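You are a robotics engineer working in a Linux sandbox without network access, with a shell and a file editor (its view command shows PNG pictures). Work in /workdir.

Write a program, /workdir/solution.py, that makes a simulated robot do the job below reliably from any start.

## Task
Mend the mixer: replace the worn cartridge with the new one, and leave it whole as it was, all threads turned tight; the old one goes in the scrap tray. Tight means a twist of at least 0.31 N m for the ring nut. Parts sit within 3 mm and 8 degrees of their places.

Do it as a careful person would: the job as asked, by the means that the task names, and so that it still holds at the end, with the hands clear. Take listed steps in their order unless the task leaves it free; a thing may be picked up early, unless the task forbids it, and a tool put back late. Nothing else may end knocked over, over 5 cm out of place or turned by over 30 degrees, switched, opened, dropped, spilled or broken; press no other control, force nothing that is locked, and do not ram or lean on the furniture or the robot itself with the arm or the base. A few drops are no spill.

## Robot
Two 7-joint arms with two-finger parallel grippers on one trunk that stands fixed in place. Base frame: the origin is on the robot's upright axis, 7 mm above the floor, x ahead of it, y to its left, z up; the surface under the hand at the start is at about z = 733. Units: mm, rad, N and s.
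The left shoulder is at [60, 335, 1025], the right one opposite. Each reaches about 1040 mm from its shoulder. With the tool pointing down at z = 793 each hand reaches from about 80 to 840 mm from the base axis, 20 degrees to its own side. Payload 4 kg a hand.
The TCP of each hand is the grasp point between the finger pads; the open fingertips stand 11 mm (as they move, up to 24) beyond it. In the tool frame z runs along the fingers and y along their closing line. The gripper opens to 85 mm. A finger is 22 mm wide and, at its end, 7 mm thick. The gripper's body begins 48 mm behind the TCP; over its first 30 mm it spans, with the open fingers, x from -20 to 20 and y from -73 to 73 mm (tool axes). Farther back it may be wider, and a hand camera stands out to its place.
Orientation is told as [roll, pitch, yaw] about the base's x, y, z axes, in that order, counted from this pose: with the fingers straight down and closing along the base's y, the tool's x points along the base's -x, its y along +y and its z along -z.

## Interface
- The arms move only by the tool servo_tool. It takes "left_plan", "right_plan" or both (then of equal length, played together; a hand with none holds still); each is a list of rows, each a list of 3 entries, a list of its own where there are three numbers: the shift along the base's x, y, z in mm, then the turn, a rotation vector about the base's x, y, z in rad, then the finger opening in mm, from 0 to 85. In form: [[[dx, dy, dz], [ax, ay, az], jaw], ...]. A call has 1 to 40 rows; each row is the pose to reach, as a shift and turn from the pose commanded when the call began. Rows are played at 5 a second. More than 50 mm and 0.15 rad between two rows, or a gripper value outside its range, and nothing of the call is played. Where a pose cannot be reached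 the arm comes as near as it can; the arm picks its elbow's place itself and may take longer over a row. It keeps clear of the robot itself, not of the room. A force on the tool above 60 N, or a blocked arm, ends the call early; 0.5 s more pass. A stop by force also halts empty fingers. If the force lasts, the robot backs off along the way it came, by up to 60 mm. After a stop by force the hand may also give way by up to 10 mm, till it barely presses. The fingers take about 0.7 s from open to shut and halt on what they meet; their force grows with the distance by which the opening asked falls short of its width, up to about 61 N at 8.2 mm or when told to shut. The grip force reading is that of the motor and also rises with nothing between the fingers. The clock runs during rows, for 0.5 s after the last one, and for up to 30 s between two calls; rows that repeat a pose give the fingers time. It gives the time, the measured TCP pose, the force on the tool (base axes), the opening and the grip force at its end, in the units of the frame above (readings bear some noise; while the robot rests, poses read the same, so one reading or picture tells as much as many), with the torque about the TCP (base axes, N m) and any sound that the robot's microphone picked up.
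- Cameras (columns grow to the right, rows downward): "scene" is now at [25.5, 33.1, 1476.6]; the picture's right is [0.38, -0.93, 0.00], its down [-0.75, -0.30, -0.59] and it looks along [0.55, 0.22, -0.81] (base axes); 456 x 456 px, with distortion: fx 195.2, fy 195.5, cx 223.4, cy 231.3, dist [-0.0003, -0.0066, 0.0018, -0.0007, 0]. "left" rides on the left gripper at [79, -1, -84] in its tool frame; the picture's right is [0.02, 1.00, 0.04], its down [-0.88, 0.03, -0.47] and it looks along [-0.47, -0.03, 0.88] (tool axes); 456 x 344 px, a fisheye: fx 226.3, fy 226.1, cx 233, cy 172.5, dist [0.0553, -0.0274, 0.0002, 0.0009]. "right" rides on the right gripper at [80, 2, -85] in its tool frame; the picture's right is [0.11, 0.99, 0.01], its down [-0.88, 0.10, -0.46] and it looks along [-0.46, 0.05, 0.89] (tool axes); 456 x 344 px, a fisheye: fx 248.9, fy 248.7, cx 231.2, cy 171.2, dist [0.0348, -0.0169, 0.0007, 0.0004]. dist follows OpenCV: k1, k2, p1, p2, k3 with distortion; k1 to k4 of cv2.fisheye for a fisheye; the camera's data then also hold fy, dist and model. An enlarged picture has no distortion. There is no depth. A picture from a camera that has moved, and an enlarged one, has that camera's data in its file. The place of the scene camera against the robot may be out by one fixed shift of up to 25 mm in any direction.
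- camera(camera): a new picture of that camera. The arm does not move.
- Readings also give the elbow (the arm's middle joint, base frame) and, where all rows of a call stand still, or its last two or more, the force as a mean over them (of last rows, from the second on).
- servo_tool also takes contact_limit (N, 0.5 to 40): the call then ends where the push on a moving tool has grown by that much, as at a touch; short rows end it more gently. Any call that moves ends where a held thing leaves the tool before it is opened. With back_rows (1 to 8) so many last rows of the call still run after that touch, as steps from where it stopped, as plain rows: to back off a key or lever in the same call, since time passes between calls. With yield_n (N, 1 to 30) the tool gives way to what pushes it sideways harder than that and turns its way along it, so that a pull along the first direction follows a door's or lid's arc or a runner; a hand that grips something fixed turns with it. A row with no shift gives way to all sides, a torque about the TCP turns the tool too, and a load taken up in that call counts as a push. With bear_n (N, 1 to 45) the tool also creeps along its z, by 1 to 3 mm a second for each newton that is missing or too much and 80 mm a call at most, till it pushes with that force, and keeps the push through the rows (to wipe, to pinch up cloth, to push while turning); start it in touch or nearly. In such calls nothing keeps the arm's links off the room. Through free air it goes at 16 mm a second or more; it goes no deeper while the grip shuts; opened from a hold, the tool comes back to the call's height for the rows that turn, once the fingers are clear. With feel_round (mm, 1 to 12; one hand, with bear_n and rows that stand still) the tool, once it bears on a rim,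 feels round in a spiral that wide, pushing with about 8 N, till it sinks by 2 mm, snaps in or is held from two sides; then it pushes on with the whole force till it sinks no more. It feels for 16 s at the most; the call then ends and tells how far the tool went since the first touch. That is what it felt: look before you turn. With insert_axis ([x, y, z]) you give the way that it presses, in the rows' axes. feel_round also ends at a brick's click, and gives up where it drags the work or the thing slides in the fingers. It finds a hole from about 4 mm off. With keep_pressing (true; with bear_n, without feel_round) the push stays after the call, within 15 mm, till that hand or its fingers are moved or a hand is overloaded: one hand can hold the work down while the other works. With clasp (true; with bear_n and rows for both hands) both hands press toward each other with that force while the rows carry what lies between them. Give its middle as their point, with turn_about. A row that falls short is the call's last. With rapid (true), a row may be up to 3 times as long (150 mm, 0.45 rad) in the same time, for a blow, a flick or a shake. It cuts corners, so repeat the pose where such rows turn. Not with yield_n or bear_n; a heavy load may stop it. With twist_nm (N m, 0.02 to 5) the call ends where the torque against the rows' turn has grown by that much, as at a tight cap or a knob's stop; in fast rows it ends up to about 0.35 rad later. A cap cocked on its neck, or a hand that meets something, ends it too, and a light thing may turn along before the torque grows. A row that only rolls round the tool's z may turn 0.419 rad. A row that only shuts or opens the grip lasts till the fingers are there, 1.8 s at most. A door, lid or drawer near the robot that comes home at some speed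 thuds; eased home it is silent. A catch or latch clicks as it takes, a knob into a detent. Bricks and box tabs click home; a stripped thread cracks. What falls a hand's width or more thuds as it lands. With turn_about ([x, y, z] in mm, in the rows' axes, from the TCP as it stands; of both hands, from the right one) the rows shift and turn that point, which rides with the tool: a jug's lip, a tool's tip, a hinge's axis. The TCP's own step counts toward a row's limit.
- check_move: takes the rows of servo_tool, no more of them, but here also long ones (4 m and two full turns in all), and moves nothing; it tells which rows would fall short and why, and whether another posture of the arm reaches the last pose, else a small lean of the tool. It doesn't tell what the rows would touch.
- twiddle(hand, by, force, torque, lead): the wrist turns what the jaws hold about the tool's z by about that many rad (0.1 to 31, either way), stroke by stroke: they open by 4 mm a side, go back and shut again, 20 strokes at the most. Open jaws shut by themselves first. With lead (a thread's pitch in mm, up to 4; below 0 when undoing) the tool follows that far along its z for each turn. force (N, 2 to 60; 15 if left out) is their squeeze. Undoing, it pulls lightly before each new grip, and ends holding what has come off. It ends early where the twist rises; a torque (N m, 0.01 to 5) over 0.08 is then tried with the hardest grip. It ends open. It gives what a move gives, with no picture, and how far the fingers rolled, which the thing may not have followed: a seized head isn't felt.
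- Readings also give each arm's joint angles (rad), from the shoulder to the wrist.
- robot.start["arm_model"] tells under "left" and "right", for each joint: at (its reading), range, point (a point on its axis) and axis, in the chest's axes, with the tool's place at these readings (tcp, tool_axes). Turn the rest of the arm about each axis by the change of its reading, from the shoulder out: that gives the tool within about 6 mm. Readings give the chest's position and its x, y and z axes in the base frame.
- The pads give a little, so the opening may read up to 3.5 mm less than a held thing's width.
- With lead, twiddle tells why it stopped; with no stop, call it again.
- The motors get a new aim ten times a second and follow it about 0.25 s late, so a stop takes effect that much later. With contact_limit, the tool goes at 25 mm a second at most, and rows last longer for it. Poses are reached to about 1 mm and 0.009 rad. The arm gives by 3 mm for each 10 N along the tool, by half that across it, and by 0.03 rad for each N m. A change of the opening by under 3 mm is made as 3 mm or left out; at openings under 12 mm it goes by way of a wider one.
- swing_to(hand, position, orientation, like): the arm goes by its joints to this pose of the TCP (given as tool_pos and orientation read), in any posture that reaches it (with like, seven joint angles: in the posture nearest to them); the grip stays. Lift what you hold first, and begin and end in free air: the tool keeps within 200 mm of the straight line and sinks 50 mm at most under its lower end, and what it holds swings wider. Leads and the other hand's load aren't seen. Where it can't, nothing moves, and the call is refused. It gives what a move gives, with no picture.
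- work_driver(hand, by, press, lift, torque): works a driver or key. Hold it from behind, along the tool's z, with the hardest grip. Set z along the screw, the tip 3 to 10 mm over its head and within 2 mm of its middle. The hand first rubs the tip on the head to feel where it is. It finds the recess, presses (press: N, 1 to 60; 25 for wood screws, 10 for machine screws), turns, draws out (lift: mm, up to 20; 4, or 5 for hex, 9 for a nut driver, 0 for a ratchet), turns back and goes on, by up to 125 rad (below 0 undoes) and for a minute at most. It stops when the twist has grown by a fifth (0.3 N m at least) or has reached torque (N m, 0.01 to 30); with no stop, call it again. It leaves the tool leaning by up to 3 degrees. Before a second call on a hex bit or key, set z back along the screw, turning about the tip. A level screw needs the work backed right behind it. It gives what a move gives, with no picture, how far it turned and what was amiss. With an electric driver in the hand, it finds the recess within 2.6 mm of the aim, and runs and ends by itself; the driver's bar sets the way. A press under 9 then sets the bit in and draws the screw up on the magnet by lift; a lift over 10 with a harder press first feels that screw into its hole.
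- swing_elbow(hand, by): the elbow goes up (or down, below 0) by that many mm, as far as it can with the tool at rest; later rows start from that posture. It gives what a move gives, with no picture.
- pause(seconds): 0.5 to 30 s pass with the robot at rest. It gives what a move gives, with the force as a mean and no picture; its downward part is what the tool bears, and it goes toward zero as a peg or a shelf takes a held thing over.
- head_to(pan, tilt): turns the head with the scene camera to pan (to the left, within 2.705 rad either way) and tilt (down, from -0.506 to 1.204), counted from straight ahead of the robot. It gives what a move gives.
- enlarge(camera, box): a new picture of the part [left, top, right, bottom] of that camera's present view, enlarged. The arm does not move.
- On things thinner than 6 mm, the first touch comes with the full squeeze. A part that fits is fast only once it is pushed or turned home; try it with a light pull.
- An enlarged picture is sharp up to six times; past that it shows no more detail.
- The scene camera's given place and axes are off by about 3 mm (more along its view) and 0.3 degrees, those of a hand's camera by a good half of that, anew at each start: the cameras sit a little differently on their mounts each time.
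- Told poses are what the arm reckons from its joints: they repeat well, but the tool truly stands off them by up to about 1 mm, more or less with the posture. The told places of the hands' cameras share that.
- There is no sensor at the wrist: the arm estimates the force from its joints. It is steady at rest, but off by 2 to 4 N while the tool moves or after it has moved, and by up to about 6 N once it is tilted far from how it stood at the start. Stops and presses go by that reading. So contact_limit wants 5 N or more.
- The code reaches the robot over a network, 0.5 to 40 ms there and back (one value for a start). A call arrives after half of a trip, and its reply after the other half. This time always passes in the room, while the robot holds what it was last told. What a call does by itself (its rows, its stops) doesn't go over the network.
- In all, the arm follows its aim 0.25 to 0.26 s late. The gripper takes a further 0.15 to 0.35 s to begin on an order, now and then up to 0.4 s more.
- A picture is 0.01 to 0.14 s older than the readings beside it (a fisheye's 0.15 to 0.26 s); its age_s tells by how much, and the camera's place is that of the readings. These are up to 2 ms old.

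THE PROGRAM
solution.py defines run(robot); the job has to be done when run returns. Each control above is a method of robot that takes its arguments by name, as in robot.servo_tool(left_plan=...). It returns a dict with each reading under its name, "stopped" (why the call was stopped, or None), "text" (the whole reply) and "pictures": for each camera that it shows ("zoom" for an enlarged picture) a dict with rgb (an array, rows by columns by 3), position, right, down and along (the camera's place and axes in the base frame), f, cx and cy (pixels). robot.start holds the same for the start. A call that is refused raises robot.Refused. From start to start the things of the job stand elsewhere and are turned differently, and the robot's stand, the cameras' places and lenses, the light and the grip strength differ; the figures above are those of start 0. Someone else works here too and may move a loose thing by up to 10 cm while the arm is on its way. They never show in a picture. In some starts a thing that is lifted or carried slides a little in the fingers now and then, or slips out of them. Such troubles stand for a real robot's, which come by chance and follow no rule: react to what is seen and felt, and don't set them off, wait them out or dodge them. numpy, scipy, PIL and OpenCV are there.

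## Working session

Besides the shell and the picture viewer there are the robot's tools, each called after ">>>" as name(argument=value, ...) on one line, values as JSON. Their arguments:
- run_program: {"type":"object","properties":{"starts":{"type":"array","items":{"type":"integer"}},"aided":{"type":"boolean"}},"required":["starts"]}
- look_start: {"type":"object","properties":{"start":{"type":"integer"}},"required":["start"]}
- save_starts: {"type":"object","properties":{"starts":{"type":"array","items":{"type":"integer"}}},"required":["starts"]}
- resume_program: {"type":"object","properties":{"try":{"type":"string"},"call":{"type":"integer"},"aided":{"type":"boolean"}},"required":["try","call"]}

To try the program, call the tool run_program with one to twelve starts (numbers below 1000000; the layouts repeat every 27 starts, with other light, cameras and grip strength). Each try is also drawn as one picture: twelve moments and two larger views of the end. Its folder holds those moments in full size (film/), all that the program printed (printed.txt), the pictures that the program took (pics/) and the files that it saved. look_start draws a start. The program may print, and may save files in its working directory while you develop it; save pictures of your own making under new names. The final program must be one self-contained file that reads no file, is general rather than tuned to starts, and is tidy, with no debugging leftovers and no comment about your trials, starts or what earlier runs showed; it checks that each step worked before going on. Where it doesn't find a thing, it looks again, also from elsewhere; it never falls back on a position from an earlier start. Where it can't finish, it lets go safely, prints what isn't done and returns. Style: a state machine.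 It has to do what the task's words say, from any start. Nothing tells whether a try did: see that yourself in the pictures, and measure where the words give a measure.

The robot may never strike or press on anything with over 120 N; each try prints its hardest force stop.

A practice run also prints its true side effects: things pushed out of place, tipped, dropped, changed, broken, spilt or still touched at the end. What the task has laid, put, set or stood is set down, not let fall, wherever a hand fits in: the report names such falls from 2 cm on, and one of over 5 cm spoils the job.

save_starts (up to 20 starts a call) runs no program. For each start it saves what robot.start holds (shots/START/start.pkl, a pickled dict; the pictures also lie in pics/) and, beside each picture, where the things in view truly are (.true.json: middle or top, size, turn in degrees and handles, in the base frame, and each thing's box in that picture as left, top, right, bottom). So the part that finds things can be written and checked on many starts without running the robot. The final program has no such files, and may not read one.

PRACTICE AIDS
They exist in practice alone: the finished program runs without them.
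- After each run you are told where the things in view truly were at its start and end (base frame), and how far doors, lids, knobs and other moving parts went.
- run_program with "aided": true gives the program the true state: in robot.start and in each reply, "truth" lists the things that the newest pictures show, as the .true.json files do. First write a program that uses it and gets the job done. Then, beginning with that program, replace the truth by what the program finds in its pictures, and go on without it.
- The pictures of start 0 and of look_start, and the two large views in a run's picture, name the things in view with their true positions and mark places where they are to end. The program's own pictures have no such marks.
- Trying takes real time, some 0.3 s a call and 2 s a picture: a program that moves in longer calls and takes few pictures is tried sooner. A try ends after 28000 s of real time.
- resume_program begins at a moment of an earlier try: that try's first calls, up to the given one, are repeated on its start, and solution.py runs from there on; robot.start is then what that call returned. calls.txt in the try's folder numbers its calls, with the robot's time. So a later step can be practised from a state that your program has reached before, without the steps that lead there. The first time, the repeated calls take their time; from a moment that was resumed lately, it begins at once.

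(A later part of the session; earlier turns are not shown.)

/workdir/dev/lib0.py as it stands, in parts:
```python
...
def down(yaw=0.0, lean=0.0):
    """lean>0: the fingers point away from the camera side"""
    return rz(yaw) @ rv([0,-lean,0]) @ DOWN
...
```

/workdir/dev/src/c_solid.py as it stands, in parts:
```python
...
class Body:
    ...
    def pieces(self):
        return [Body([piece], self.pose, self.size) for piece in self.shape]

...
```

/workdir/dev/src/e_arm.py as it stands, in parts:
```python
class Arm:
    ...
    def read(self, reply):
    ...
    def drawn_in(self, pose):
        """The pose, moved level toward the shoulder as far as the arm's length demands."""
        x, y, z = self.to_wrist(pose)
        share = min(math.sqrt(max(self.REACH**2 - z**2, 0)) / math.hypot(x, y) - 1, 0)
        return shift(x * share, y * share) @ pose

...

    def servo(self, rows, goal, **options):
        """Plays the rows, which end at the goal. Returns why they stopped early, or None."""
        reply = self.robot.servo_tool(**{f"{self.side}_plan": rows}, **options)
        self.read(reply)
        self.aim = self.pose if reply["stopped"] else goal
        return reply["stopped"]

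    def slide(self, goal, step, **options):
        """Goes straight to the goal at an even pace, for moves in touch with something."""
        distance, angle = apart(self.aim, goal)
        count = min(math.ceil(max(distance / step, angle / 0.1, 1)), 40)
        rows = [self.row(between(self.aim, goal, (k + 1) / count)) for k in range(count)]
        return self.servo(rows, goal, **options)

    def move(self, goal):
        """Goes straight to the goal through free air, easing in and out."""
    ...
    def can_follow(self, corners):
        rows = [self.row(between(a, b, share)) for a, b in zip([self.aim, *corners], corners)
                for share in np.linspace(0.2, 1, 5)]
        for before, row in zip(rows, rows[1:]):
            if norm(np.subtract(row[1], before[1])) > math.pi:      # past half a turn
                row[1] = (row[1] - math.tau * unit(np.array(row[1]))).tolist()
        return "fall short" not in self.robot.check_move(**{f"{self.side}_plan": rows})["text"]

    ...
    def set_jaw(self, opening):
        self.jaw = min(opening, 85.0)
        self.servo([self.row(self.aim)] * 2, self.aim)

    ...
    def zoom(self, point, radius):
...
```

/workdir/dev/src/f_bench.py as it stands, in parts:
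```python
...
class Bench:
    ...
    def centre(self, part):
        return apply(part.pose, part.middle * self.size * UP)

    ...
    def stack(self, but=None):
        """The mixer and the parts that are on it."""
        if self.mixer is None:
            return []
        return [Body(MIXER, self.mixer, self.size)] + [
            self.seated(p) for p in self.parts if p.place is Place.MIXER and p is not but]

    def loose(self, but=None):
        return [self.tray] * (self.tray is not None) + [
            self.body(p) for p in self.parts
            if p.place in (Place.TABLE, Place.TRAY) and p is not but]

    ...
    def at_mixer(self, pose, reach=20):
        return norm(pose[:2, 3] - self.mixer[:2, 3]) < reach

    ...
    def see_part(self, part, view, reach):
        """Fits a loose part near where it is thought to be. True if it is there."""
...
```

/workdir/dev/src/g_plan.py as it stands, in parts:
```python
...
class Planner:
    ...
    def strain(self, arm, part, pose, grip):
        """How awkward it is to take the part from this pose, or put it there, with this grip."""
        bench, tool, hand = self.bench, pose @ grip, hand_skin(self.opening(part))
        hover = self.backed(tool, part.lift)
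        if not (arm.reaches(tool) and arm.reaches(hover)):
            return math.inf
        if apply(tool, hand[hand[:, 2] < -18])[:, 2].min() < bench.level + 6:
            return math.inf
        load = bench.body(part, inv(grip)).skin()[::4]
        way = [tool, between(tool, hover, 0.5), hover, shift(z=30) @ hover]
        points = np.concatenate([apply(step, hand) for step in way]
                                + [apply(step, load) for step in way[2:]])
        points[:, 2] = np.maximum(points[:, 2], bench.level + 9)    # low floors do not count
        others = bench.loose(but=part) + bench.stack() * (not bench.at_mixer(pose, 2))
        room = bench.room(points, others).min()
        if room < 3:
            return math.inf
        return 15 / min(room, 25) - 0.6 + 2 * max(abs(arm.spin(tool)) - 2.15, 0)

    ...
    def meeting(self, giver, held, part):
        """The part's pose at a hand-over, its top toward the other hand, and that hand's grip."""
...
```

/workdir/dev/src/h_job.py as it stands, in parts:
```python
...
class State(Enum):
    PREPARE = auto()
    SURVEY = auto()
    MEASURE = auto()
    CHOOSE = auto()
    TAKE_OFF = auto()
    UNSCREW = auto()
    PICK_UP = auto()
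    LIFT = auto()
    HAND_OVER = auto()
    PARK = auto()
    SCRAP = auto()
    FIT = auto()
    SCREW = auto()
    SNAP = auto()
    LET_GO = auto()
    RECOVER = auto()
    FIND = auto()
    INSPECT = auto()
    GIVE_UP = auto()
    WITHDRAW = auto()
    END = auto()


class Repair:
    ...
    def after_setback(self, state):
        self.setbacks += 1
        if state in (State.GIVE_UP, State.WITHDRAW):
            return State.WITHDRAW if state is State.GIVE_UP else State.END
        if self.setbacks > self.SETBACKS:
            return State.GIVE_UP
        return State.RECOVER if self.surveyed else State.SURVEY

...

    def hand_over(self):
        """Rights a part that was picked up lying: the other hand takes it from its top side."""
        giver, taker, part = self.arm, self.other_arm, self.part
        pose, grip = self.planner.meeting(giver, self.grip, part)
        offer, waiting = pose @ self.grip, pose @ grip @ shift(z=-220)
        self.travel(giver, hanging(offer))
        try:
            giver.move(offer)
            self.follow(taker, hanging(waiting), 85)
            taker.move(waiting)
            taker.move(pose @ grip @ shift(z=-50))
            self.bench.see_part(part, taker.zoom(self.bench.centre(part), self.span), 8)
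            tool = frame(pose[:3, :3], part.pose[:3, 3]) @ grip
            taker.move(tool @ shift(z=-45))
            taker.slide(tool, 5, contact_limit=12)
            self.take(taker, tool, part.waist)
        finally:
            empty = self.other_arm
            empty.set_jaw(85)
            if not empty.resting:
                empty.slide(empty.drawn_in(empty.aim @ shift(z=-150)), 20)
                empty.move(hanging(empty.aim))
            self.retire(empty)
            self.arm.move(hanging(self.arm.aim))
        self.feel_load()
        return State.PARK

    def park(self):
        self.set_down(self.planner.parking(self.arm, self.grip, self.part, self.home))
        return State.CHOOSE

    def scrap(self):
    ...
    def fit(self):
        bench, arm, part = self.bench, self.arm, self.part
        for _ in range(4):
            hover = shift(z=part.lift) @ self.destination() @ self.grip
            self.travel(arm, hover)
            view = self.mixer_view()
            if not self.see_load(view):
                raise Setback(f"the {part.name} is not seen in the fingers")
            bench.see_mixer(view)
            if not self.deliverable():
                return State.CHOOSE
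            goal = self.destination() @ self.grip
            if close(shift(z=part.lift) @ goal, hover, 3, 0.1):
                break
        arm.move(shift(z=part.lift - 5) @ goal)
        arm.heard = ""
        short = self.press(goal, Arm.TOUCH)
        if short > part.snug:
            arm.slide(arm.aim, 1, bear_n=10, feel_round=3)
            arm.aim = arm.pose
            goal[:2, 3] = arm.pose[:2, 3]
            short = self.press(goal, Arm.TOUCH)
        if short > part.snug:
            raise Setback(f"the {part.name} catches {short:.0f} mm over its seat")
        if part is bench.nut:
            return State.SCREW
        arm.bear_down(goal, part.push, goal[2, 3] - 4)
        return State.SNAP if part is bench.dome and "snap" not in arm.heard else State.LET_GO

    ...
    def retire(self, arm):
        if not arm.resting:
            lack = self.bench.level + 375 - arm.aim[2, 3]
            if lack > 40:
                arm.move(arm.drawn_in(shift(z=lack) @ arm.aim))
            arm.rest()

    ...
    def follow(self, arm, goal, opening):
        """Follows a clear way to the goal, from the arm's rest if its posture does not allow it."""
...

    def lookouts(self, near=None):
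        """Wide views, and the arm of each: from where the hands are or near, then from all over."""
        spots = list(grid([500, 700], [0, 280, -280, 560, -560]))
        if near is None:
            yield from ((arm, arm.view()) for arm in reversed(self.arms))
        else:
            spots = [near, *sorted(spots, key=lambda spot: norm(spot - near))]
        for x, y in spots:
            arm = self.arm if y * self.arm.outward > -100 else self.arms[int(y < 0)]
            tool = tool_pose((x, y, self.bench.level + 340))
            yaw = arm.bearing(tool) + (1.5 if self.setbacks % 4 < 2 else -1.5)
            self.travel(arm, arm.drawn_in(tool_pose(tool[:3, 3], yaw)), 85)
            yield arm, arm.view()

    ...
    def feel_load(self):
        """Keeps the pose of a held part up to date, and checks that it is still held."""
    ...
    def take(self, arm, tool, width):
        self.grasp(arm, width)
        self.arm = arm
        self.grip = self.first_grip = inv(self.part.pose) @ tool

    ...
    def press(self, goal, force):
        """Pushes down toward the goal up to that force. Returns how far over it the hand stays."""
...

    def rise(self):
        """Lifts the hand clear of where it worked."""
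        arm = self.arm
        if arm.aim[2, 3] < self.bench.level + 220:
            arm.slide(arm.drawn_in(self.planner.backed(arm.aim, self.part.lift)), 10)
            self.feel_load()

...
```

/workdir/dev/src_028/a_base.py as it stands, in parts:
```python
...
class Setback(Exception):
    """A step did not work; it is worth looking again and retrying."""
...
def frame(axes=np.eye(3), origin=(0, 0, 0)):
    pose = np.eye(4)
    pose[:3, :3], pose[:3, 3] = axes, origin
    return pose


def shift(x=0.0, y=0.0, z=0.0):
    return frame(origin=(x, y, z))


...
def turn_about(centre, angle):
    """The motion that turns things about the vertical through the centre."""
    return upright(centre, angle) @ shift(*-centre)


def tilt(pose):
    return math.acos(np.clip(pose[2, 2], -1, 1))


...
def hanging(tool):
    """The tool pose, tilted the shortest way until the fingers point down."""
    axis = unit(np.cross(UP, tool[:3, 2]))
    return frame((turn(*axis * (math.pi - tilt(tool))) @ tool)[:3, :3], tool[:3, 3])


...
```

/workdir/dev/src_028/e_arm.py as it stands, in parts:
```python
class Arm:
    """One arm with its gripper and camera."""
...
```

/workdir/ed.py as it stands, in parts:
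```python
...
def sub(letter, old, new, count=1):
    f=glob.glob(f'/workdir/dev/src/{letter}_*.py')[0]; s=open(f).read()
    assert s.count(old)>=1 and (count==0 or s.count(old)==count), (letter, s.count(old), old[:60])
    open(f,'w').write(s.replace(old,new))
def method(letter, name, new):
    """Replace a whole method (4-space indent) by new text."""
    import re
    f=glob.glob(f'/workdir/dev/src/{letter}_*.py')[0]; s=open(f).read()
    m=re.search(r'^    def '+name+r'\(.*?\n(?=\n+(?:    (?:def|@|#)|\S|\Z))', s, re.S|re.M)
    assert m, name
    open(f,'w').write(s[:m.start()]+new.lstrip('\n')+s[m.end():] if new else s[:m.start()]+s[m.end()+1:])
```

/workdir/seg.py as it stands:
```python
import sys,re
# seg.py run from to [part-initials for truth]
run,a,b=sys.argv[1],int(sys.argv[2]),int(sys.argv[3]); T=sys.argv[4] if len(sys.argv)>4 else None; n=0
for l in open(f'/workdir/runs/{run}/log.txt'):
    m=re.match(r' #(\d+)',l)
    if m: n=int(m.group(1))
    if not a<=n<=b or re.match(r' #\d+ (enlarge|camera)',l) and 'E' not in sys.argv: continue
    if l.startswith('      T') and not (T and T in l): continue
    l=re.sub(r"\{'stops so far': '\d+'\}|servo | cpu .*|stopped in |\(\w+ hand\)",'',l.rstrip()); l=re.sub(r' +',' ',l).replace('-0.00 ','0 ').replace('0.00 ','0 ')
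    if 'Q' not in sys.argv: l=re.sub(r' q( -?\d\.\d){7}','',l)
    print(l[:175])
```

```bash
cd /workdir && python seg.py 031_start116 510 560 "T mixer lever" Q | cut -c1-230
```

```text
 #510 l t898.9 3x[-0.0 -0.2 -11.0|0 0 0.00|67] {'contact_limit': 10} -> 534.8 64.7 797.7 | 0.000 0.002 -2.611 F -0.4 0.6 0.6 Tz 0.09 gap 67.1 q 1.1 1.1 1.2 1.5 -1.1 1.3 -0.3 
 fit see_part sup 0.65 d [ 0.19 0.31 -0.26] deg [-0.09 -0.89 -0.01] at [534.5 64.57 764.94] yaw 90.5
 fit see_part sup 0.69 d [-0.06 -0.05 -0.12] deg [-0. 0. -0.] at [534.44 64.53 764.82] yaw 90.7
 #512 l t902.0 3x[0.0 0.0 -5.0|0 0 0.00|67] -> 534.7 64.2 792.7 | 0.000 0.002 -2.611 F -0.3 1.6 0.2 Tz 0.11 gap 67.1 q 1.1 1.1 1.2 1.5 -1.1 1.3 -0.3 
 #513 l t903.3 4x[-0.1 0.1 -19.0|0 0 0.00|67] {'contact_limit': 10} -> 534.1 64.4 773.4 | 0.004 -0.003 -2.608 F -0.8 0.7 0.4 Tz -0.03 gap 67.1 q 1.1 1.1 1.2 1.5 -1.1 1.2 -0.3 
 fit see_part sup 0.67 d [-0.32 -0.21 -0.69] deg [-0.12 -0.02 -0. ] at [534.11 64.35 764.13] yaw 90.7
 fit see_part sup 0.67 d [-0.03 -0.01 -0.04] deg [ 0. -0. -0.14] at [534.08 64.34 764.09] yaw 90.6
 #515 l t906.7 2x[0.0 0.0 0.0|0 0 0.00|0] -> 534.0 64.4 773.8 | 0.004 -0.003 -2.608 F -0.8 0.7 0.7 Tz -0.03 gap 50.3 q 1.1 1.1 1.2 1.5 -1.1 1.2 -0.3 
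== lift lever call 515 t 906.7
 #516 l t908.6 7x[0.0 0.0 40.0|0 0 0.00|0] -> 534.7 64.2 814.3 | 0.005 -0.003 -2.608 F -1.1 1.2 -1.5 Tz -0.03 gap 50.3 q 1.1 1.1 1.2 1.5 -1.0 1.3 -0.3 
 T mixer lever [536.0, 94.0, 792.0] -90.0 180 [777.0, 807.0]
 likelier see_held 0.66 0.66
 slid [-0.7 0.1 0.6] [ 0. -0. 0.]
== choose lever call 517 t 908.6
== hand_over lever call 517 t 908.6
 #519 l t910.8 6x[0.0 0.0 70.9|0 0 0.00|0] -> 534.7 64.2 884.8 | 0.005 -0.003 -2.608 F 0.6 0.4 -1.1 Tz 0.04 gap 50.3 q 1.1 1.0 1.3 1.4 -0.9 1.4 -0.4 
 T mixer lever [536.0, 94.0, 863.0] -90.0 180 [848.0, 878.0]
 #520 l t916.1 24x[-74.9 -30.9 -0.1|0 0 -2.11|0] -> 459.4 33.4 884.6 | 0.004 -0.003 1.574 F -0.3 0.2 -1.3 Tz 0.1 gap 50.3 q 1.1 0.7 0.9 1.6 -0.6 1.1 1.4 
 T mixer lever [487.0, 17.0, 863.0] 150.0 180 [847.0, 878.0]
 #521 l t920.3 18x[0.2 0.0 0.0|-1.55 0 -0.00|0] -> 459.2 33.9 884.1 | -0.056 1.548 1.514 F 0.7 3.2 1.0 Tz -0.24 gap 50.3 q 0.3 1.2 0.5 2.0 -1.7 2.0 3.1 
 T mixer lever [487.0, 11.0, 899.0] 180.0 91 [849.0, 950.0]
 #523 r t925.9 25x[15.8 318.5 0.0|0 0 2.20|85] -> 461.1 -219.7 1083.1 | 0.003 -0.002 -3.139 F 0.7 -1.3 1.4 Tz 0.14 gap 84.6 q -0.1 0.3 -0.5 1.4 0.1 1.5 -0.4 
 T mixer lever [487.0, 11.0, 900.0] 180.0 91 [849.0, 950.0]
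 #524 r t928.2 9x[-0.6 -0.2 -198.2|0 0 -0.00|85] -> 459.8 -220.0 884.3 | 0.003 -0.002 -3.139 F 1.2 0.9 2.7 Tz 0.04 gap 84.6 q -0.0 0.5 -0.4 1.8 0.3 0.9 -0.5 
 #525 r t932.4 18x[0.1 0.0 0.2|1.57 0 -0.00|85] -> 459.9 -220.5 885.2 | -1.574 -0.007 3.136 F -0.9 4.5 1.1 Tz -0.33 gap 84.6 q -1.1 1.6 -1.0 1.8 -0.3 1.0 0.6 
 #526 r t934.5 8x[0.1 170.2 -0.2|0 0 0.00|85] -> 459.9 -50.1 885.0 | -1.576 0.002 -3.140 F -2.1 0.9 2.4 Tz -0.59 gap 84.6 q -0.8 1.7 -1.2 1.9 -0.4 0.5 0.7 
 fit see_part sup 0.30 d [-1.68 4.47 0.88] deg [ 1.67 -0.03 1.5 ] at [457.42 29.36 885.53] yaw -85.0
 fit see_part sup 0.47 d [ 0.71 -1.02 1. ] deg [-0. 0. 0.77] at [457.96 28.32 886.5 ] yaw -84.4
 #528 r t937.4 3x[-2.0 9.0 1.6|0 0 -0.00|85] -> 458.1 -40.6 886.8 | -1.567 0.004 -3.140 F -2.5 2.0 0.8 Tz -0.56 gap 84.6 q -0.8 1.7 -1.2 1.9 -0.4 0.5 0.7 
 #529 r t939.7 9x[-0.1 44.8 -0.2|0 0 -0.00|85] {'contact_limit': 12} -> 457.5 3.7 886.2 | -1.567 0.004 -3.140 F 0.5 1.2 -0.7 Tz -0.34 gap 84.6 q -0.7 1.7 -1.2 1.9 -0.4 0.4 0.8
 #530 r t941.7 2x[0.0 0.0 0.0|0 0 0.00|0] -> 458.2 3.6 885.9 | -1.567 -0.005 -3.141 F 0.1 1.0 -0.5 Tz -0.25 gap 50.7 q -0.7 1.7 -1.2 1.9 -0.4 0.4 0.7 
 T mixer lever [487.0, 11.0, 900.0] 180.0 91 [850.0, 951.0]
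 #531 l t943.2 2x[0.0 0.0 0.0|0 0 0.00|85] -> 459.8 34.2 885.1 | -0.066 1.550 1.503 F 0.5 3.0 2.3 Tz -0.25 gap 85.0 q 0.3 1.2 0.5 2.0 -1.7 2.0 3.1 
 #532 l t944.1 8x[0.2 150.0 3.0|0 0 0.00|85] -> 461.5 61.4 885.8 | 0.279 1.546 1.852 F 0.1 2.3 2.7 Tz -0.16 gap 85.0 q 0.3 1.2 0.5 2.0 -1.7 2.0 3.1 {'left hand out of reach, a
 #533 l t948.3 18x[0.0 0.0 0.0|1.55 0 0.00|85] -> 461.8 60.8 886.1 | 0.000 -0.002 1.574 F -0.2 1.4 -0.3 Tz -0.03 gap 85.0 q 1.2 0.8 1.1 1.6 -0.7 1.2 1.6 
PRINT Setback in HAND_OVER: the hand fell short of its goal
== recover lever call 533 t 948.3
 #534 r t949.2 2x[0.0 0.0 0.0|0 0 0.00|0] -> 458.1 3.8 885.9 | -1.570 -0.005 -3.142 F -0.4 1.8 0.4 Tz -0.19 gap 50.7 q -0.7 1.7 -1.2 1.9 -0.4 0.4 0.7 
 #535 r t951.3 8x[0.0 -80.0 0.0|0 0 0.00|0] -> 458.1 -76.4 885.5 | -1.571 -0.007 -3.141 F -0.9 2.1 2.8 Tz -0.55 gap 50.7 q -0.9 1.7 -1.1 1.9 -0.4 0.6 0.7 
 T mixer lever [487.0, -69.0, 900.0] 180.0 91 [850.0, 951.0]
== choose lever call 535 t 951.3
== park lever call 535 t 951.3
PRINT Setback in PARK: there is no free place for the lever
== recover lever call 535 t 951.3
 #536 r t959.6 2x[0.0 0.0 0.0|0 0 0.00|0] -> 458.0 -75.9 885.6 | -1.571 -0.005 -3.142 F -0.9 2.1 2.7 Tz -0.54 gap 50.7 q -0.9 1.7 -1.1 1.9 -0.4 0.6 0.7 
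 #537 r t961.8 8x[0.0 -80.0 0.0|0 0 0.00|0] -> 458.0 -156.5 885.6 | -1.569 -0.005 -3.140 F -2.1 3.3 0.2 Tz -0.66 gap 50.7 q -1.0 1.6 -1.1 1.9 -0.3 0.8 0.7 
 T mixer lever [487.0, -149.0, 900.0] 180.0 91 [850.0, 951.0]
== choose lever call 537 t 961.8
== park lever call 537 t 961.8
PRINT Setback in PARK: there is no free place for the lever
== recover lever call 537 t 961.8
 #538 r t969.2 2x[0.0 0.0 0.0|0 0 0.00|0] -> 458.1 -156.1 885.7 | -1.571 -0.007 -3.140 F -2.2 3.4 0.3 Tz -0.7 gap 50.7 q -1.0 1.6 -1.1 1.9 -0.3 0.8 0.7 
 #539 r t971.4 8x[0.0 -80.0 0.0|0 0 0.00|0] -> 458.2 -236.7 885.4 | -1.569 -0.005 -3.142 F -0.2 4.2 0.2 Tz -0.24 gap 50.7 q -1.1 1.5 -1.0 1.7 -0.3 1.0 0.6 
 T mixer lever [487.0, -229.0, 900.0] 180.0 91 [850.0, 951.0]
== park lever call 539 t 971.4
PRINT Setback in PARK: there is no free place for the lever
== recover lever call 539 t 971.4
 #540 r t979.2 2x[0.0 0.0 0.0|0 0 0.00|0] -> 458.0 -236.2 885.9 | -1.569 -0.007 -3.140 F 0.0 4.3 0.3 Tz -0.23 gap 50.7 q -1.1 1.5 -1.0 1.7 -0.3 1.0 0.6 
 #541 r t981.3 8x[0.0 -80.0 0.0|0 0 0.00|0] -> 457.6 -315.9 885.8 | -1.569 -0.007 -3.142 F -0.6 4.5 0.0 Tz -0.44 gap 50.7 q -1.2 1.5 -1.0 1.6 -0.2 1.3 0.6 
 T mixer lever [487.0, -309.0, 900.0] 180.0 91 [850.0, 951.0]
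== choose lever call 541 t 981.3
== park lever call 541 t 981.3
PRINT Setback in PARK: there is no free place for the lever
== recover lever call 541 t 981.3
 #542 r t989.0 2x[0.0 0.0 0.0|0 0 0.00|0] -> 457.7 -315.4 885.8 | -1.569 -0.007 -3.140 F -0.5 4.6 0.1 Tz -0.42 gap 50.7 q -1.2 1.5 -1.0 1.6 -0.2 1.3 0.6 
 T mixer lever [487.0, -308.0, 900.0] 180.0 91 [850.0, 951.0]
 #543 r t991.2 8x[0.0 -80.0 0.0|0 0 0.00|0] -> 458.4 -396.3 886.1 | -1.569 -0.007 -3.142 F -2.8 3.3 0.4 Tz -0.53 gap 50.7 q -1.2 1.5 -1.0 1.4 -0.2 1.5 0.6 
 T mixer lever [487.0, -389.0, 901.0] 180.0 91 [850.0, 951.0]
== choose lever call 543 t 991.2
== park lever call 543 t 991.2
PRINT Setback in PARK: there is no free place for the lever
== recover lever call 543 t 991.2
 #544 r t998.2 2x[0.0 0.0 0.0|0 0 0.00|0] -> 458.4 -396.4 885.8 | -1.569 -0.007 -3.140 F -2.4 4.0 -0.1 Tz -0.55 gap 50.7 q -1.2 1.5 -1.0 1.4 -0.2 1.5 0.6 
 T mixer lever [487.0, -389.0, 900.0] 180.0 91 [850.0, 951.0]
 #545 r t1000.3 8x[0.0 -80.0 0.0|0 0 0.00|0] -> 458.1 -476.1 885.5 | -1.569 -0.007 -3.140 F -0.1 3.6 0.8 Tz -0.17 gap 50.7 q -1.2 1.6 -1.0 1.1 -0.2 1.8 0.5 
 T mixer lever [487.0, -469.0, 900.0] 180.0 91 [850.0, 950.0]
== park lever call 545 t 1000.3
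PRINT Setback in PARK: there is no free place for the lever
== recover lever call 545 t 1000.3
 #546 r t1007.5 2x[0.0 0.0 0.0|0 0 0.00|0] -> 458.0 -476.2 885.5 | -1.569 -0.007 -3.140 F -0.3 4.0 0.8 Tz -0.2 gap 50.7 q -1.2 1.6 -1.0 1.1 -0.2 1.8 0.5 
 #547 r t1009.6 8x[0.0 -80.0 0.0|0 0 0.00|0] -> 458.1 -556.1 885.7 | -1.571 -0.007 -3.140 F -1.4 3.5 -0.2 Tz -0.52 gap 50.3 q -1.2 1.6 -1.0 0.8 -0.2 2.0 0.5 
 T mixer lever [487.0, -549.0, 898.0] -180.0 90 [851.0, 946.0]
== choose lever call 547 t 1009.6
== park lever call 547 t 1009.6
PRINT Setback in PARK: there is no free place for the lever
== give_up lever call 547 t 1009.6
 #548 r t1017.9 7x[-9.9 -64.6 0.0|0 0 0.00|0] -> 456.5 -567.5 886.0 | -1.567 -0.002 3.124 F 0.2 2.5 1.9 Tz -0.12 gap 50.3 q -1.2 1.7 -1.4 0.7 0.1 2.0 0.3 {'right hand out of r
 T mixer lever [486.0, -561.0, 899.0] 179.0 90 [851.0, 946.0]
== park lever call 548 t 1017.9
 #549 r t1025.2 31x[0.0 0.0 -151.7|0 0 0.00|0] {'contact_limit': 6.0} -> 457.1 -568.9 866.1 | -1.560 -0.002 3.115 F -2.0 1.7 0.7 Tz -0.5 gap 50.3 q -1.2 1.7 -1.2 0.7 -0.0 2.0 
 T mixer lever [486.0, -562.0, 879.0] 179.0 90 [831.0, 926.0]
 #550 r t1026.5 2x[0.0 0.0 0.0|0 0 0.00|67] -> 457.1 -568.9 866.1 | -1.560 -0.002 3.115 F -2.3 2.0 0.6 Tz -0.59 gap 67.5 q -1.2 1.7 -1.2 0.7 -0.0 2.0 0.4 {'heard': 'thud', 'st
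 T mixer lever [972.0, -578.0, 68.0] -4.0 118 [33.0, 103.0]
 #551 r t1028.5 7x[-57.2 20.3 0.0|0 0 0.00|67] -> 399.7 -548.5 865.7 | -1.560 -0.002 3.114 F -0.1 2.2 0.9 Tz -0.18 gap 67.5 q -1.4 1.7 -1.1 1.0 0.0 1.9 0.5 {'heard': 'thud', '
 T mixer lever [984.0, -707.0, 12.0] 69.0 180 [-3.0, 27.0]
== withdraw lever call 551 t 1028.5
 #552 l t1031.0 10x[0.0 0.0 223.7|0 0 0.00|85] -> 461.6 61.5 1109.4 | 0.000 0.000 1.576 F -0.8 1.3 0.7 Tz 0.01 gap 85.0 q 1.2 0.6 1.2 1.2 -0.5 1.7 1.4 
 #553 swing l t1036.0 -> 444.4 538.0 1082.6 | 0.000 -0.004 1.944 F -0.7 0.2 1.2 Tz 0.16 gap 85.0 q -0.5 0.3 0.0 1.4 0.0 1.5 1.7 
 #554 r t1039.8 16x[0.0 0.0 375.0|0 0 0.00|67] -> 399.7 -548.7 1241.0 | -1.564 -0.003 3.114 F -0.5 1.4 -0.5 Tz -0.37 gap 67.5 q -1.4 1.2 -1.4 0.9 -0.5 2.1 -0.1 
PRINT Setback in WITHDRAW: the hand fell short of its goal
PRINT Not done: putting the lever on the mixer (now not found).
real 1156.456335067749
```

```bash
cd /workdir && grep -c "out of reach" runs/02[5-9]*/log.txt runs/03*/log.txt | grep -v ":0"; grep -h "out of reach" runs/02[5-9]*/log.txt runs/03*/log.txt | grep -v check | sed 's/F .*gap//' | cut -c1-330 | head -20; grep -oh "{'[a-z][^{]*}$" runs/03*/log.txt | sed 's/[0-9.]\+/N/g' | sort | uniq -c | sort -rn | head -20 | cut -c1-250
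```

```text
runs/026_start32/log.txt:1
runs/028_start83/log.txt:1
runs/031_start116/log.txt:3
 #143 swing l t248.1   -> 634.9 48.9 864.6 | 0.023 0.005 1.503  22.5 q 0.2 1.6 -2.2 0.9 1.9 2.0 0.7  {'left hand out of reach, approached as far as the arm can': 'row 1', 'stops so far': '3'}
 #154 swing l t264.7   -> 693.7 259.9 887.0 | 0.024 0.014 1.555  23.6 q -0.2 1.5 -2.1 0.9 1.9 2.0 1.0  {'left hand out of reach, approached as far as the arm can': 'row 1', 'stops so far': '3'}
 #532 servo l t944.1 8x[0.2 150.0 3.0|0.00 0.00 0.00|85]  -> 461.5 61.4 885.8 | 0.279 1.546 1.852  85.0 q 0.3 1.2 0.5 2.0 -1.7 2.0 3.1  {'left hand out of reach, approached as far as the arm can': 'row 2 (row 2: joint 6, 7 at its end (1 is at the shoulder); short by 10.0 mm and 0.0 rad)', 'stops so far': '1'}
 #548 servo r t1017.9 7x[-9.9 -64.6 0.0|0.00 0.00 0.00|0]  -> 456.5 -567.5 886.0 | -1.567 -0.002 3.124  50.3 q -1.2 1.7 -1.4 0.7 0.1 2.0 0.3  {'right hand out of reach, approached as far as the arm can': 'row 2 (row 2: joint 6 at its end (1 is at the shoulder); short by 7.0 mm and 0.017 rad)', 'stops so far': '1'}
 #549 servo r t1025.2 31x[0.0 0.0 -151.7|0.00 0.00 0.00|0] {'contact_limit': 6.0} -> 457.1 -568.9 866.1 | -1.560 -0.002 3.115  50.3 q -1.2 1.7 -1.2 0.7 -0.0 2.0 0.4  {'right hand out of reach, approached as far as the arm can': 'row 5 (row 5: joint 6 at its end (1 is at the shoulder); short by 5.0 mm and 0.017 rad)', 'stops so f
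    338 {'stops so far': 'N'}
     12 {'heard': 'pop'}
      9 {'heard': 'snap'}
      2 {'right hand out of reach, approached as far as the arm can': 'row N (row N: joint N at its end (N is at the shoulder); short by N mm and N rad)', 'stops so far': 'N'}
      2 {'heard': 'thud', 'stops so far': 'N'}
      2 {'heard': 'snap', 'stops so far': 'N'}
      1 {'the left tool went since the first touch': '[-N, N, -N]'}
      1 {'left hand out of reach, approached as far as the arm can': 'row N (row N: joint N, N at its end (N is at the shoulder); short by N mm and N rad)', 'stops so far': 'N'}
      1 {'heard': 'thud'}
```

```bash
cd /workdir && cp -r dev/src dev/src_031 && cat > /tmp/e1.py <<'EOF'
import sys; sys.path.insert(0,'/workdir')
from ed import *
method('e','servo','''
    def servo(self, rows, goal, **options):
        """Plays the rows, which end at the goal. Returns why they stopped early, or None."""
        reply = self.robot.servo_tool(**{f"{self.side}_plan": rows}, **options)
        self.read(reply)
        stopped = reply["stopped"] or next((key for key in reply if "out of reach" in key), None)
        self.aim = self.pose if stopped else goal
        return stopped
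''')
sub('g','''        others = bench.loose(but=part) + bench.stack() * (not bench.at_mixer(pose, 2))
        room = bench.room(points, others).min()
''','''        fixed = [bench.spout()] if bench.at_mixer(pose, 2) else bench.stack()
        room = bench.room(points, fixed + bench.loose(but=part)).min()
''')
sub('f','''    def loose(self, but=None):''','''    def spout(self):
        return self.stack()[0].pieces()[-1]

    def loose(self, but=None):''')
sub('h','''    HAND_OVER = auto()
''','''    HAND_OVER = auto()
    SEPARATE = auto()
''')
sub('h','''        if self.setbacks > self.SETBACKS:
            return State.GIVE_UP
''','''        if state is State.HAND_OVER:
            return State.SEPARATE
        if self.setbacks > self.SETBACKS:
            return State.GIVE_UP
''')
method('h','hand_over','''
    def hand_over(self):
        """Rights a part that was picked up lying: the other hand takes it from its top side."""
        giver, taker, part = self.arm, self.other_arm, self.part
        pose, grip = self.planner.meeting(giver, self.grip, part)
        self.retire(taker)
        self.level_out(giver, pose @ self.grip, -150)
        self.level_out(taker, pose @ grip @ shift(z=-220), 220, opening=85)
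        taker.move(pose @ grip @ shift(z=-50))
        self.bench.see_part(part, taker.zoom(self.bench.centre(part), self.span), 8)
        tool = frame(pose[:3, :3], part.pose[:3, 3]) @ grip
        taker.move(tool @ shift(z=-45))
        taker.slide(tool, 5, contact_limit=12)
        self.take(taker, tool, part.waist)
        return State.SEPARATE

    def separate(self):
        """Draws the hands apart after a hand-over, done or not, and points their fingers down."""
        empty = self.other_arm
        empty.set_jaw(85)
        level = [arm for arm in (empty, self.arm) if tilt(arm.aim) < 2]
        for arm in level:
            arm.slide(arm.drawn_in(arm.aim @ shift(z=-150 if arm is empty else -50)), 20)
        for arm in level:
            arm.slide(hanging(arm.aim), 20)
        self.retire(empty)
        if tilt(self.arm.aim) < 3:
            self.retire(self.arm)
        self.feel_load()
        return State.RECOVER if self.part.fallen else State.PARK
''')
sub('h','''    def lookouts(self, near=None):''','''    def level_out(self, arm, tool, onward, opening=None):
        """Brings a hand to this level pose, in a posture from which it can go that far onward."""
        for _ in range(2):
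            self.follow(arm, hanging(tool), opening)
            if arm.can_follow([tool, tool @ shift(z=onward)]):
                arm.move(tool)
                return self.feel_load()
            self.retire(arm)
        raise Setback(f"the {arm.side} arm cannot meet the other one")

    def lookouts(self, near=None):''')
sub('h','''        short = self.press(goal, Arm.TOUCH)
        if short > part.snug:
            arm.slide(arm.aim, 1, bear_n=10, feel_round=3)
            arm.aim = arm.pose
            goal[:2, 3] = arm.pose[:2, 3]
            short = self.press(goal, Arm.TOUCH)
        if short > part.snug:
            raise Setback(f"the {part.name} catches {short:.0f} mm over its seat")
        if part is bench.nut:''','''        goal = self.ease_on(goal)
        if part is bench.nut:''')
sub('h','''    def rise(self):''','''    def ease_on(self, goal):
        """Lowers the held part to its snug stretch. Returns the goal in line with its way in."""
        arm, part = self.arm, self.part
        # The stem is turned as far as the cartridge's key has play, and the lever has to match it.
        for angle in (0, 0.05, -0.05, 0.1, -0.1) if part is self.bench.lever else (0,):
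            turned = turn_about(self.bench.mixer[:3, 3], angle) @ goal
            if angle:
                arm.move(shift(z=arm.pose[2, 3] - goal[2, 3] + 3) @ turned)
            if self.press(turned, Arm.TOUCH) < part.snug:
                return turned
        arm.slide(shift(z=arm.pose[2, 3] - goal[2, 3]) @ goal, 1)
        arm.slide(arm.aim, 1, bear_n=10, feel_round=3)
        arm.aim = arm.pose
        goal = shift(*arm.pose[:2, 3] - goal[:2, 3]) @ goal
        if self.press(goal, Arm.TOUCH) < part.snug:
            return goal
        raise Setback(f"the {part.name} catches over its seat")

    def rise(self):''')
EOF
python /tmp/e1.py && grep -n "self.press(" dev/src/h_job.py; python seg.py 031_start89 300 345 "T mixer lever" | sed -n '/fit lever/,$p' | head -40
```

```text
301:        self.press(tool, Arm.TOUCH)
543:            if self.press(turned, Arm.TOUCH) < part.snug:
549:        if self.press(goal, Arm.TOUCH) < part.snug:
571:        if self.press(goal, Arm.TOUCH) > play and self.press(goal, Arm.TOUCH) > play:
```

```bash
cd /workdir && for r in 031_start89 031_start108; do n=$(grep -m1 "== fit lever" runs/$r/log.txt | awk '{print $5}'); python seg.py $r $n $((n+16)) "T mixer lever" | grep -v "fit see\|likelier"; done; echo; for r in runs/031*; do n=$(grep -m1 "== fit lever" $r/log.txt | awk '{print $5}'); [ -n "$n" ] && python seg.py $(basename $r) $n $((n+12)) | grep -m1 "contact_limit" | cut -c1-170; done
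```

```text
 slid [-0.7 0.2 0.1] [ 0. 0. -0.]
== choose lever call 424 t 663.7
== fit lever call 424 t 663.7
 #426 l t666.1 7x[0.0 0.0 119.3|0 0 0.00|0] -> 600.4 199.3 921.5 | 0.000 0.000 1.459 F 0.6 1.1 -1.8 Tz -0.05 gap 50.3
 T mixer lever [603.0, 229.0, 910.0] -96.0 0 [895.0, 925.0]
 #427 l t668.0 7x[123.0 -27.2 0.2|0 0 -0.00|0] -> 723.7 172.1 921.9 | 0.000 0.000 1.459 F 0.7 0.9 -1.5 Tz -0.01 gap 50.3
 T mixer lever [727.0, 202.0, 910.0] -96.0 0 [895.0, 926.0]
 slid [-0.9 0.1 0.3] [ 0. 0. -0.]
 #429 l t670.1 3x[-0.1 -0.3 -5.3|0 0 -0.01|0] -> 723.2 171.7 916.6 | 0.000 0.000 1.450 F 1.2 0.2 -1.3 Tz -0.03 gap 50.3
 T mixer lever [727.0, 201.0, 905.0] -97.0 0 [890.0, 920.0]
 #430 l t672.6 11x[0.1 0.0 -41.2|0 0 -0.00|0] {'contact_limit': 6.0} -> 723.4 171.3 892.1 | 0.000 0.000 1.450 F 0.1 0.0 -0.1 Tz 0.12 gap 50.3 STOP row 10 : the force on the to
 T mixer lever [727.0, 201.0, 881.0] -97.0 0 [866.0, 896.0]
 #431 l t673.7 3x[0.0 0.0 -5.0|0 0 -0.00|0] -> 723.4 171.3 892.0 | -0.004 0.002 1.449 F -1.3 0.5 5.9 Tz 0.1 gap 50.3
 T mixer lever [727.0, 201.0, 881.0] -97.0 0 [865.0, 896.0]
 #432 l t674.8 3x[-0.3 0.1 -4.7|0 0 -0.00|0] -> 723.4 171.4 892.0 | -0.005 0.002 1.449 F -2.9 0.9 10.8 Tz 0.08 gap 50.3
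 #433 l t675.9 3x[-0.6 0.2 -1.7|0 0 -0.00|0] -> 723.3 171.4 892.0 | -0.007 0.007 1.445 F -1.0 0.0 13.5 Tz 0.08 gap 50.3
 T mixer lever [727.0, 201.0, 880.0] -97.0 1 [865.0, 896.0]
 #434 l t676.8 2x[0.7 -0.2 11.3|0 -0.01 -0.00|0] -> 723.4 171.4 892.0 | -0.002 0.007 1.445 F 1.2 -1.1 -0.1 Tz 0.2 gap 50.3
 T mixer lever [727.0, 201.0, 881.0] -97.0 0 [865.0, 896.0]
== let_go lever call 434 t 676.8
 #435 l t678.1 2x[0.0 0.0 0.0|0 0 0.00|67] -> 723.4 171.4 892.1 | -0.002 0.005 1.445 F 0.7 -1.0 0.2 Tz 0.2 gap 67.5
 T mixer lever [729.0, 201.0, 872.0] -101.0 12 [845.0, 899.0]
 #436 l t679.4 4x[0.0 0.0 40.0|0 0 0.00|67] -> 722.9 172.4 932.2 | -0.002 0.005 1.447 F 0.4 0.8 -0.3 Tz -0.11 gap 67.5
PRINT Setback in LET_GO: the lever is not seen in its seat
== recover lever call 437 t 679.4
 #438 l t681.2 2x[0.0 0.0 0.0|0 0 0.00|68] -> 722.7 172.0 932.3 | -0.002 0.005 1.445 F -0.1 1.3 -0.6 Tz -0.1 gap 67.5
 #439 l t682.8 5x[-0.5 0.1 40.0|0 0 0.00|68] -> 722.7 172.1 972.2 | -0.002 0.005 1.445 F 0.4 0.6 0.9 Tz -0.06 gap 67.5
== find lever call 439 t 682.8
 slid [0.5 0.5 0.2] [ 0. -0. 0.]
== choose lever call 435 t 711.0
== fit lever call 435 t 711.0
 T mixer lever [518.0, 451.0, 788.0] -84.0 0 [772.0, 804.0]
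 #437 l t713.4 7x[0.0 0.0 120.9|0 0 0.00|0] -> 520.4 418.9 919.0 | 0.002 0.002 1.672 F -1.0 -1.1 -1.3 Tz 0.16 gap 51.5
 T mixer lever [517.0, 451.0, 909.0] -84.0 0 [894.0, 925.0]
 #438 l t715.3 7x[128.2 8.5 -0.2|0 0 -0.00|0] -> 649.0 427.7 917.6 | 0.002 0.002 1.672 F -2.7 -1.3 -1.5 Tz 0.1 gap 51.5
 T mixer lever [645.0, 460.0, 906.0] -84.0 4 [887.0, 926.0]
 #439 l t716.2 2x[-0.1 -0.2 0.5|0 0 -0.00|0] -> 648.7 427.5 918.9 | 0.002 0.002 1.663 F -2.8 -0.7 -2.4 Tz 0.13 gap 51.5
 T mixer lever [646.0, 460.0, 908.0] -84.0 4 [888.0, 927.0]
 slid [0.7 0.7 0.7] [ 0. -4. 0.]
 #441 l t718.2 3x[0.4 -0.5 -5.3|0.07 0.01 0.00|0] -> 649.2 426.8 913.3 | -0.004 -0.066 1.665 F -1.4 -0.9 -1.2 Tz 0.06 gap 51.5
 T mixer lever [646.0, 460.0, 905.0] -84.0 0 [889.0, 920.0]
 #442 l t720.4 11x[-0.0 0.1 -41.2|0 0 0.00|0] {'contact_limit': 6.0} -> 649.4 426.8 889.9 | -0.004 -0.066 1.674 F -3.0 -2.4 0.6 Tz 0.13 gap 51.5 STOP row 9 : the force on the 
 T mixer lever [646.0, 460.0, 881.0] -84.0 0 [865.0, 897.0]
 #443 l t721.6 3x[-0.6 -0.5 -5.0|0 0 -0.00|0] -> 649.5 426.9 889.9 | 0.000 -0.064 1.664 F -3.3 -1.9 7.2 Tz 0.11 gap 51.5
 T mixer lever [646.0, 460.0, 881.0] -84.0 0 [865.0, 896.0]
 #444 l t722.7 3x[-0.7 -0.4 -3.9|0 0 0.00|0] -> 649.5 426.7 889.9 | 0.000 -0.071 1.670 F -3.0 -1.6 13.0 Tz 0.08 gap 51.5
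 T mixer lever [646.0, 460.0, 881.0] -84.0 0 [865.0, 897.0]
 #445 l t723.6 2x[1.4 0.8 8.9|0 0 -0.00|0] -> 649.6 426.7 889.9 | 0.009 -0.070 1.669 F -2.0 -1.2 1.0 Tz 0.14 gap 51.5
== let_go lever call 445 t 723.6
 #446 l t725.1 2x[0.0 0.0 0.0|0 0 0.00|68] -> 649.6 426.7 889.9 | 0.008 -0.070 1.660 F -2.6 -1.7 -0.1 Tz 0.12 gap 68.5
 T mixer lever [648.0, 460.0, 872.0] -89.0 12 [845.0, 899.0]
 #447 l t726.6 4x[0.0 0.0 40.0|0 0 0.00|68] -> 649.3 427.1 929.8 | 0.008 -0.070 1.660 F -2.6 0.0 -2.3 Tz 0.13 gap 68.5
PRINT Setback in LET_GO: the lever is not seen in its seat
== recover lever call 448 t 726.6
 #449 l t728.4 2x[0.0 0.0 0.0|0 0 0.00|68] -> 649.3 426.9 929.5 | 0.008 -0.070 1.660 F -2.4 0.0 -2.2 Tz 0.13 gap 68.5
 #450 l t729.8 4x[0.0 0.0 40.0|0 0 0.00|68] -> 649.2 427.1 969.8 | 0.009 -0.070 1.661 F -2.3 -0.8 -2.5 Tz 0.01 gap 68.5
== find lever call 450 t 729.8

 #442 l t720.4 11x[-0.0 0.1 -41.2|0 0 0.00|0] {'contact_limit': 6.0} -> 649.4 426.8 889.9 | -0.004 -0.066 1.674 F -3.0 -2.4 0.6 Tz 0.13 gap 51.5 STOP row 9 : the force on
 #416 l t670.5 11x[-0.2 0.0 -41.1|0 0 -0.00|0] {'contact_limit': 6.0} -> 692.9 124.1 889.4 | -0.002 0.002 1.618 F -1.3 -0.6 0.8 Tz 0.08 gap 50.4 STOP row 11 : the force o
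 #444 l t741.6 11x[0.1 0.1 -41.1|0 0 0.00|0] {'contact_limit': 6.0} -> 694.2 259.5 894.6 | 0.002 -0.005 1.536 F -0.4 2.9 -0.7 Tz -0.06 gap 52.1 STOP row 11 : the force on
 #379 l t604.6 11x[-0.1 -0.0 -41.2|0 0 -0.00|0] {'contact_limit': 6.0} -> 698.1 65.6 886.2 | -0.004 0.000 1.473 F -1.4 0.1 -2.3 Tz 0.09 gap 50.0 STOP row 11 : the force o
 #366 l t576.6 11x[0.1 0.0 -41.5|0 0 0.00|0] {'contact_limit': 6.0} -> 635.4 48.1 877.4 | -0.002 0.002 1.485 F -3.0 0.2 -0.5 Tz 0.08 gap 50.4 STOP row 11 : the force on t
 #368 r t596.2 11x[-0.0 -0.2 -41.1|0 0 -0.00|0] {'contact_limit': 6.0} -> 632.2 -104.2 880.6 | -0.007 0.005 1.681 F -1.7 -1.9 1.6 Tz 0.04 gap 52.0 STOP row 11 : the force
 #377 l t613.8 11x[0.2 0.2 -41.1|0 0 0.00|0] {'contact_limit': 6.0} -> 694.1 257.7 907.0 | 0.000 0.003 1.541 F -3.1 -0.3 1.0 Tz 0.08 gap 52.0 STOP row 9 : the force on th
 #430 l t672.6 11x[0.1 0.0 -41.2|0 0 -0.00|0] {'contact_limit': 6.0} -> 723.4 171.3 892.1 | 0.000 0.000 1.450 F 0.1 0.0 -0.1 Tz 0.12 gap 50.3 STOP row 10 : the force on t
 #364 l t596.5 11x[0.0 -0.0 -41.1|0 0 -0.00|0] {'contact_limit': 6.0} -> 626.3 111.8 885.1 | -0.009 0.005 1.534 F -0.4 2.9 0.7 Tz 0.13 gap 50.8 STOP row 11 : the force on
 #361 l t583.9 11x[-0.1 -0.1 -41.1|0 0 -0.00|0] {'contact_limit': 6.0} -> 634.0 81.1 884.8 | 0.004 -0.005 1.475 F 1.9 2.1 1.6 Tz -0.04 gap 50.9 STOP row 11 : the force on
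```

```bash
cd /workdir && python seg.py 031_start83 376 386 "T mixer lever" | grep -v "fit see\|likelier"; for r in runs/02[0-8]*; do n=$(grep -m1 "== fit lever" $r/log.txt | awk '{print $5}'); [ -n "$n" ] && python seg.py $(basename $r) $n $((n+12)) | grep -m1 "contact_limit" | grep -o "STOP row [0-9]*" ; done | sort | uniq -c
```

```text
 #376 l t611.5 3x[-0.3 -1.0 -4.7|0 0 -0.01|0] -> 693.7 257.6 930.9 | -0.002 0.003 1.541 F -1.7 -1.6 -1.7 Tz -0.08 gap 52.0
 T mixer lever [694.0, 290.0, 921.0] -92.0 0 [905.0, 936.0]
 #377 l t613.8 11x[0.2 0.2 -41.1|0 0 0.00|0] {'contact_limit': 6.0} -> 694.1 257.7 907.0 | 0.000 0.003 1.541 F -3.1 -0.3 1.0 Tz 0.08 gap 52.0 STOP row 9 : the force on the too
 T mixer lever [695.0, 290.0, 897.0] -92.0 0 [881.0, 913.0]
 #378 l t614.9 3x[-0.6 -0.1 -5.0|0 0 0.00|0] -> 694.0 257.8 907.0 | -0.003 0.003 1.541 F -4.3 -0.1 6.2 Tz 0.08 gap 52.0
 #379 l t616.0 3x[-0.9 -0.0 -4.5|0 0 0.00|0] -> 693.3 257.9 897.2 | -0.003 0.003 1.541 F 1.4 -1.1 -0.8 Tz -0.07 gap 52.0
 T mixer lever [694.0, 291.0, 887.0] -92.0 0 [871.0, 903.0]
 #380 l t617.1 3x[0.3 -0.2 -5.0|0 0 0.00|0] -> 693.7 257.8 895.7 | 0.000 0.005 1.541 F 0.7 -0.4 3.0 Tz 0.0 gap 52.0
 T mixer lever [694.0, 291.0, 886.0] -92.0 0 [870.0, 901.0]
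 #381 l t618.2 3x[0.1 -0.1 -5.0|0 0 0.00|0] -> 693.8 257.8 895.7 | -0.002 -0.002 1.541 F -2.9 -0.1 10.0 Tz 0.03 gap 52.0
 T mixer lever [694.0, 291.0, 886.0] -92.0 0 [870.0, 902.0]
 #382 l t619.3 3x[-0.6 -0.0 -2.2|0 0 0.00|0] -> 693.8 257.8 895.7 | -0.002 0.001 1.539 F -2.0 0.1 13.6 Tz 0.01 gap 52.0
 T mixer lever [694.0, 291.0, 886.0] -92.0 0 [870.0, 901.0]
 #383 l t620.2 2x[1.3 0.5 10.4|0 -0.01 -0.00|0] -> 693.7 257.8 895.7 | 0.003 0.002 1.539 F 1.1 -0.3 -1.6 Tz 0.01 gap 52.0
== let_go lever call 383 t 620.2
 #384 l t621.5 2x[0.0 0.0 0.0|0 0 0.00|68] -> 693.7 257.8 895.7 | 0.003 0.002 1.539 F -0.1 -0.3 0.0 Tz 0.02 gap 68.0
 T mixer lever [694.0, 291.0, 884.0] -92.0 3 [866.0, 902.0]
 #385 l t622.9 4x[0.0 0.0 40.0|0 0 0.00|68] -> 693.2 258.1 935.9 | 0.003 0.002 1.539 F -1.9 0.0 -0.7 Tz 0.05 gap 68.0
PRINT The lever is on the mixer.
== choose call 386 t 622.9
== withdraw call 386 t 622.9
     22 STOP row 11
      1 STOP row 8
      5 STOP row 9grep: runs/021_start1/log.txt: No such file or directory
grep: runs/022_start1/log.txt: No such file or directory
grep: runs/023_start1/log.txt: No such file or directory
```

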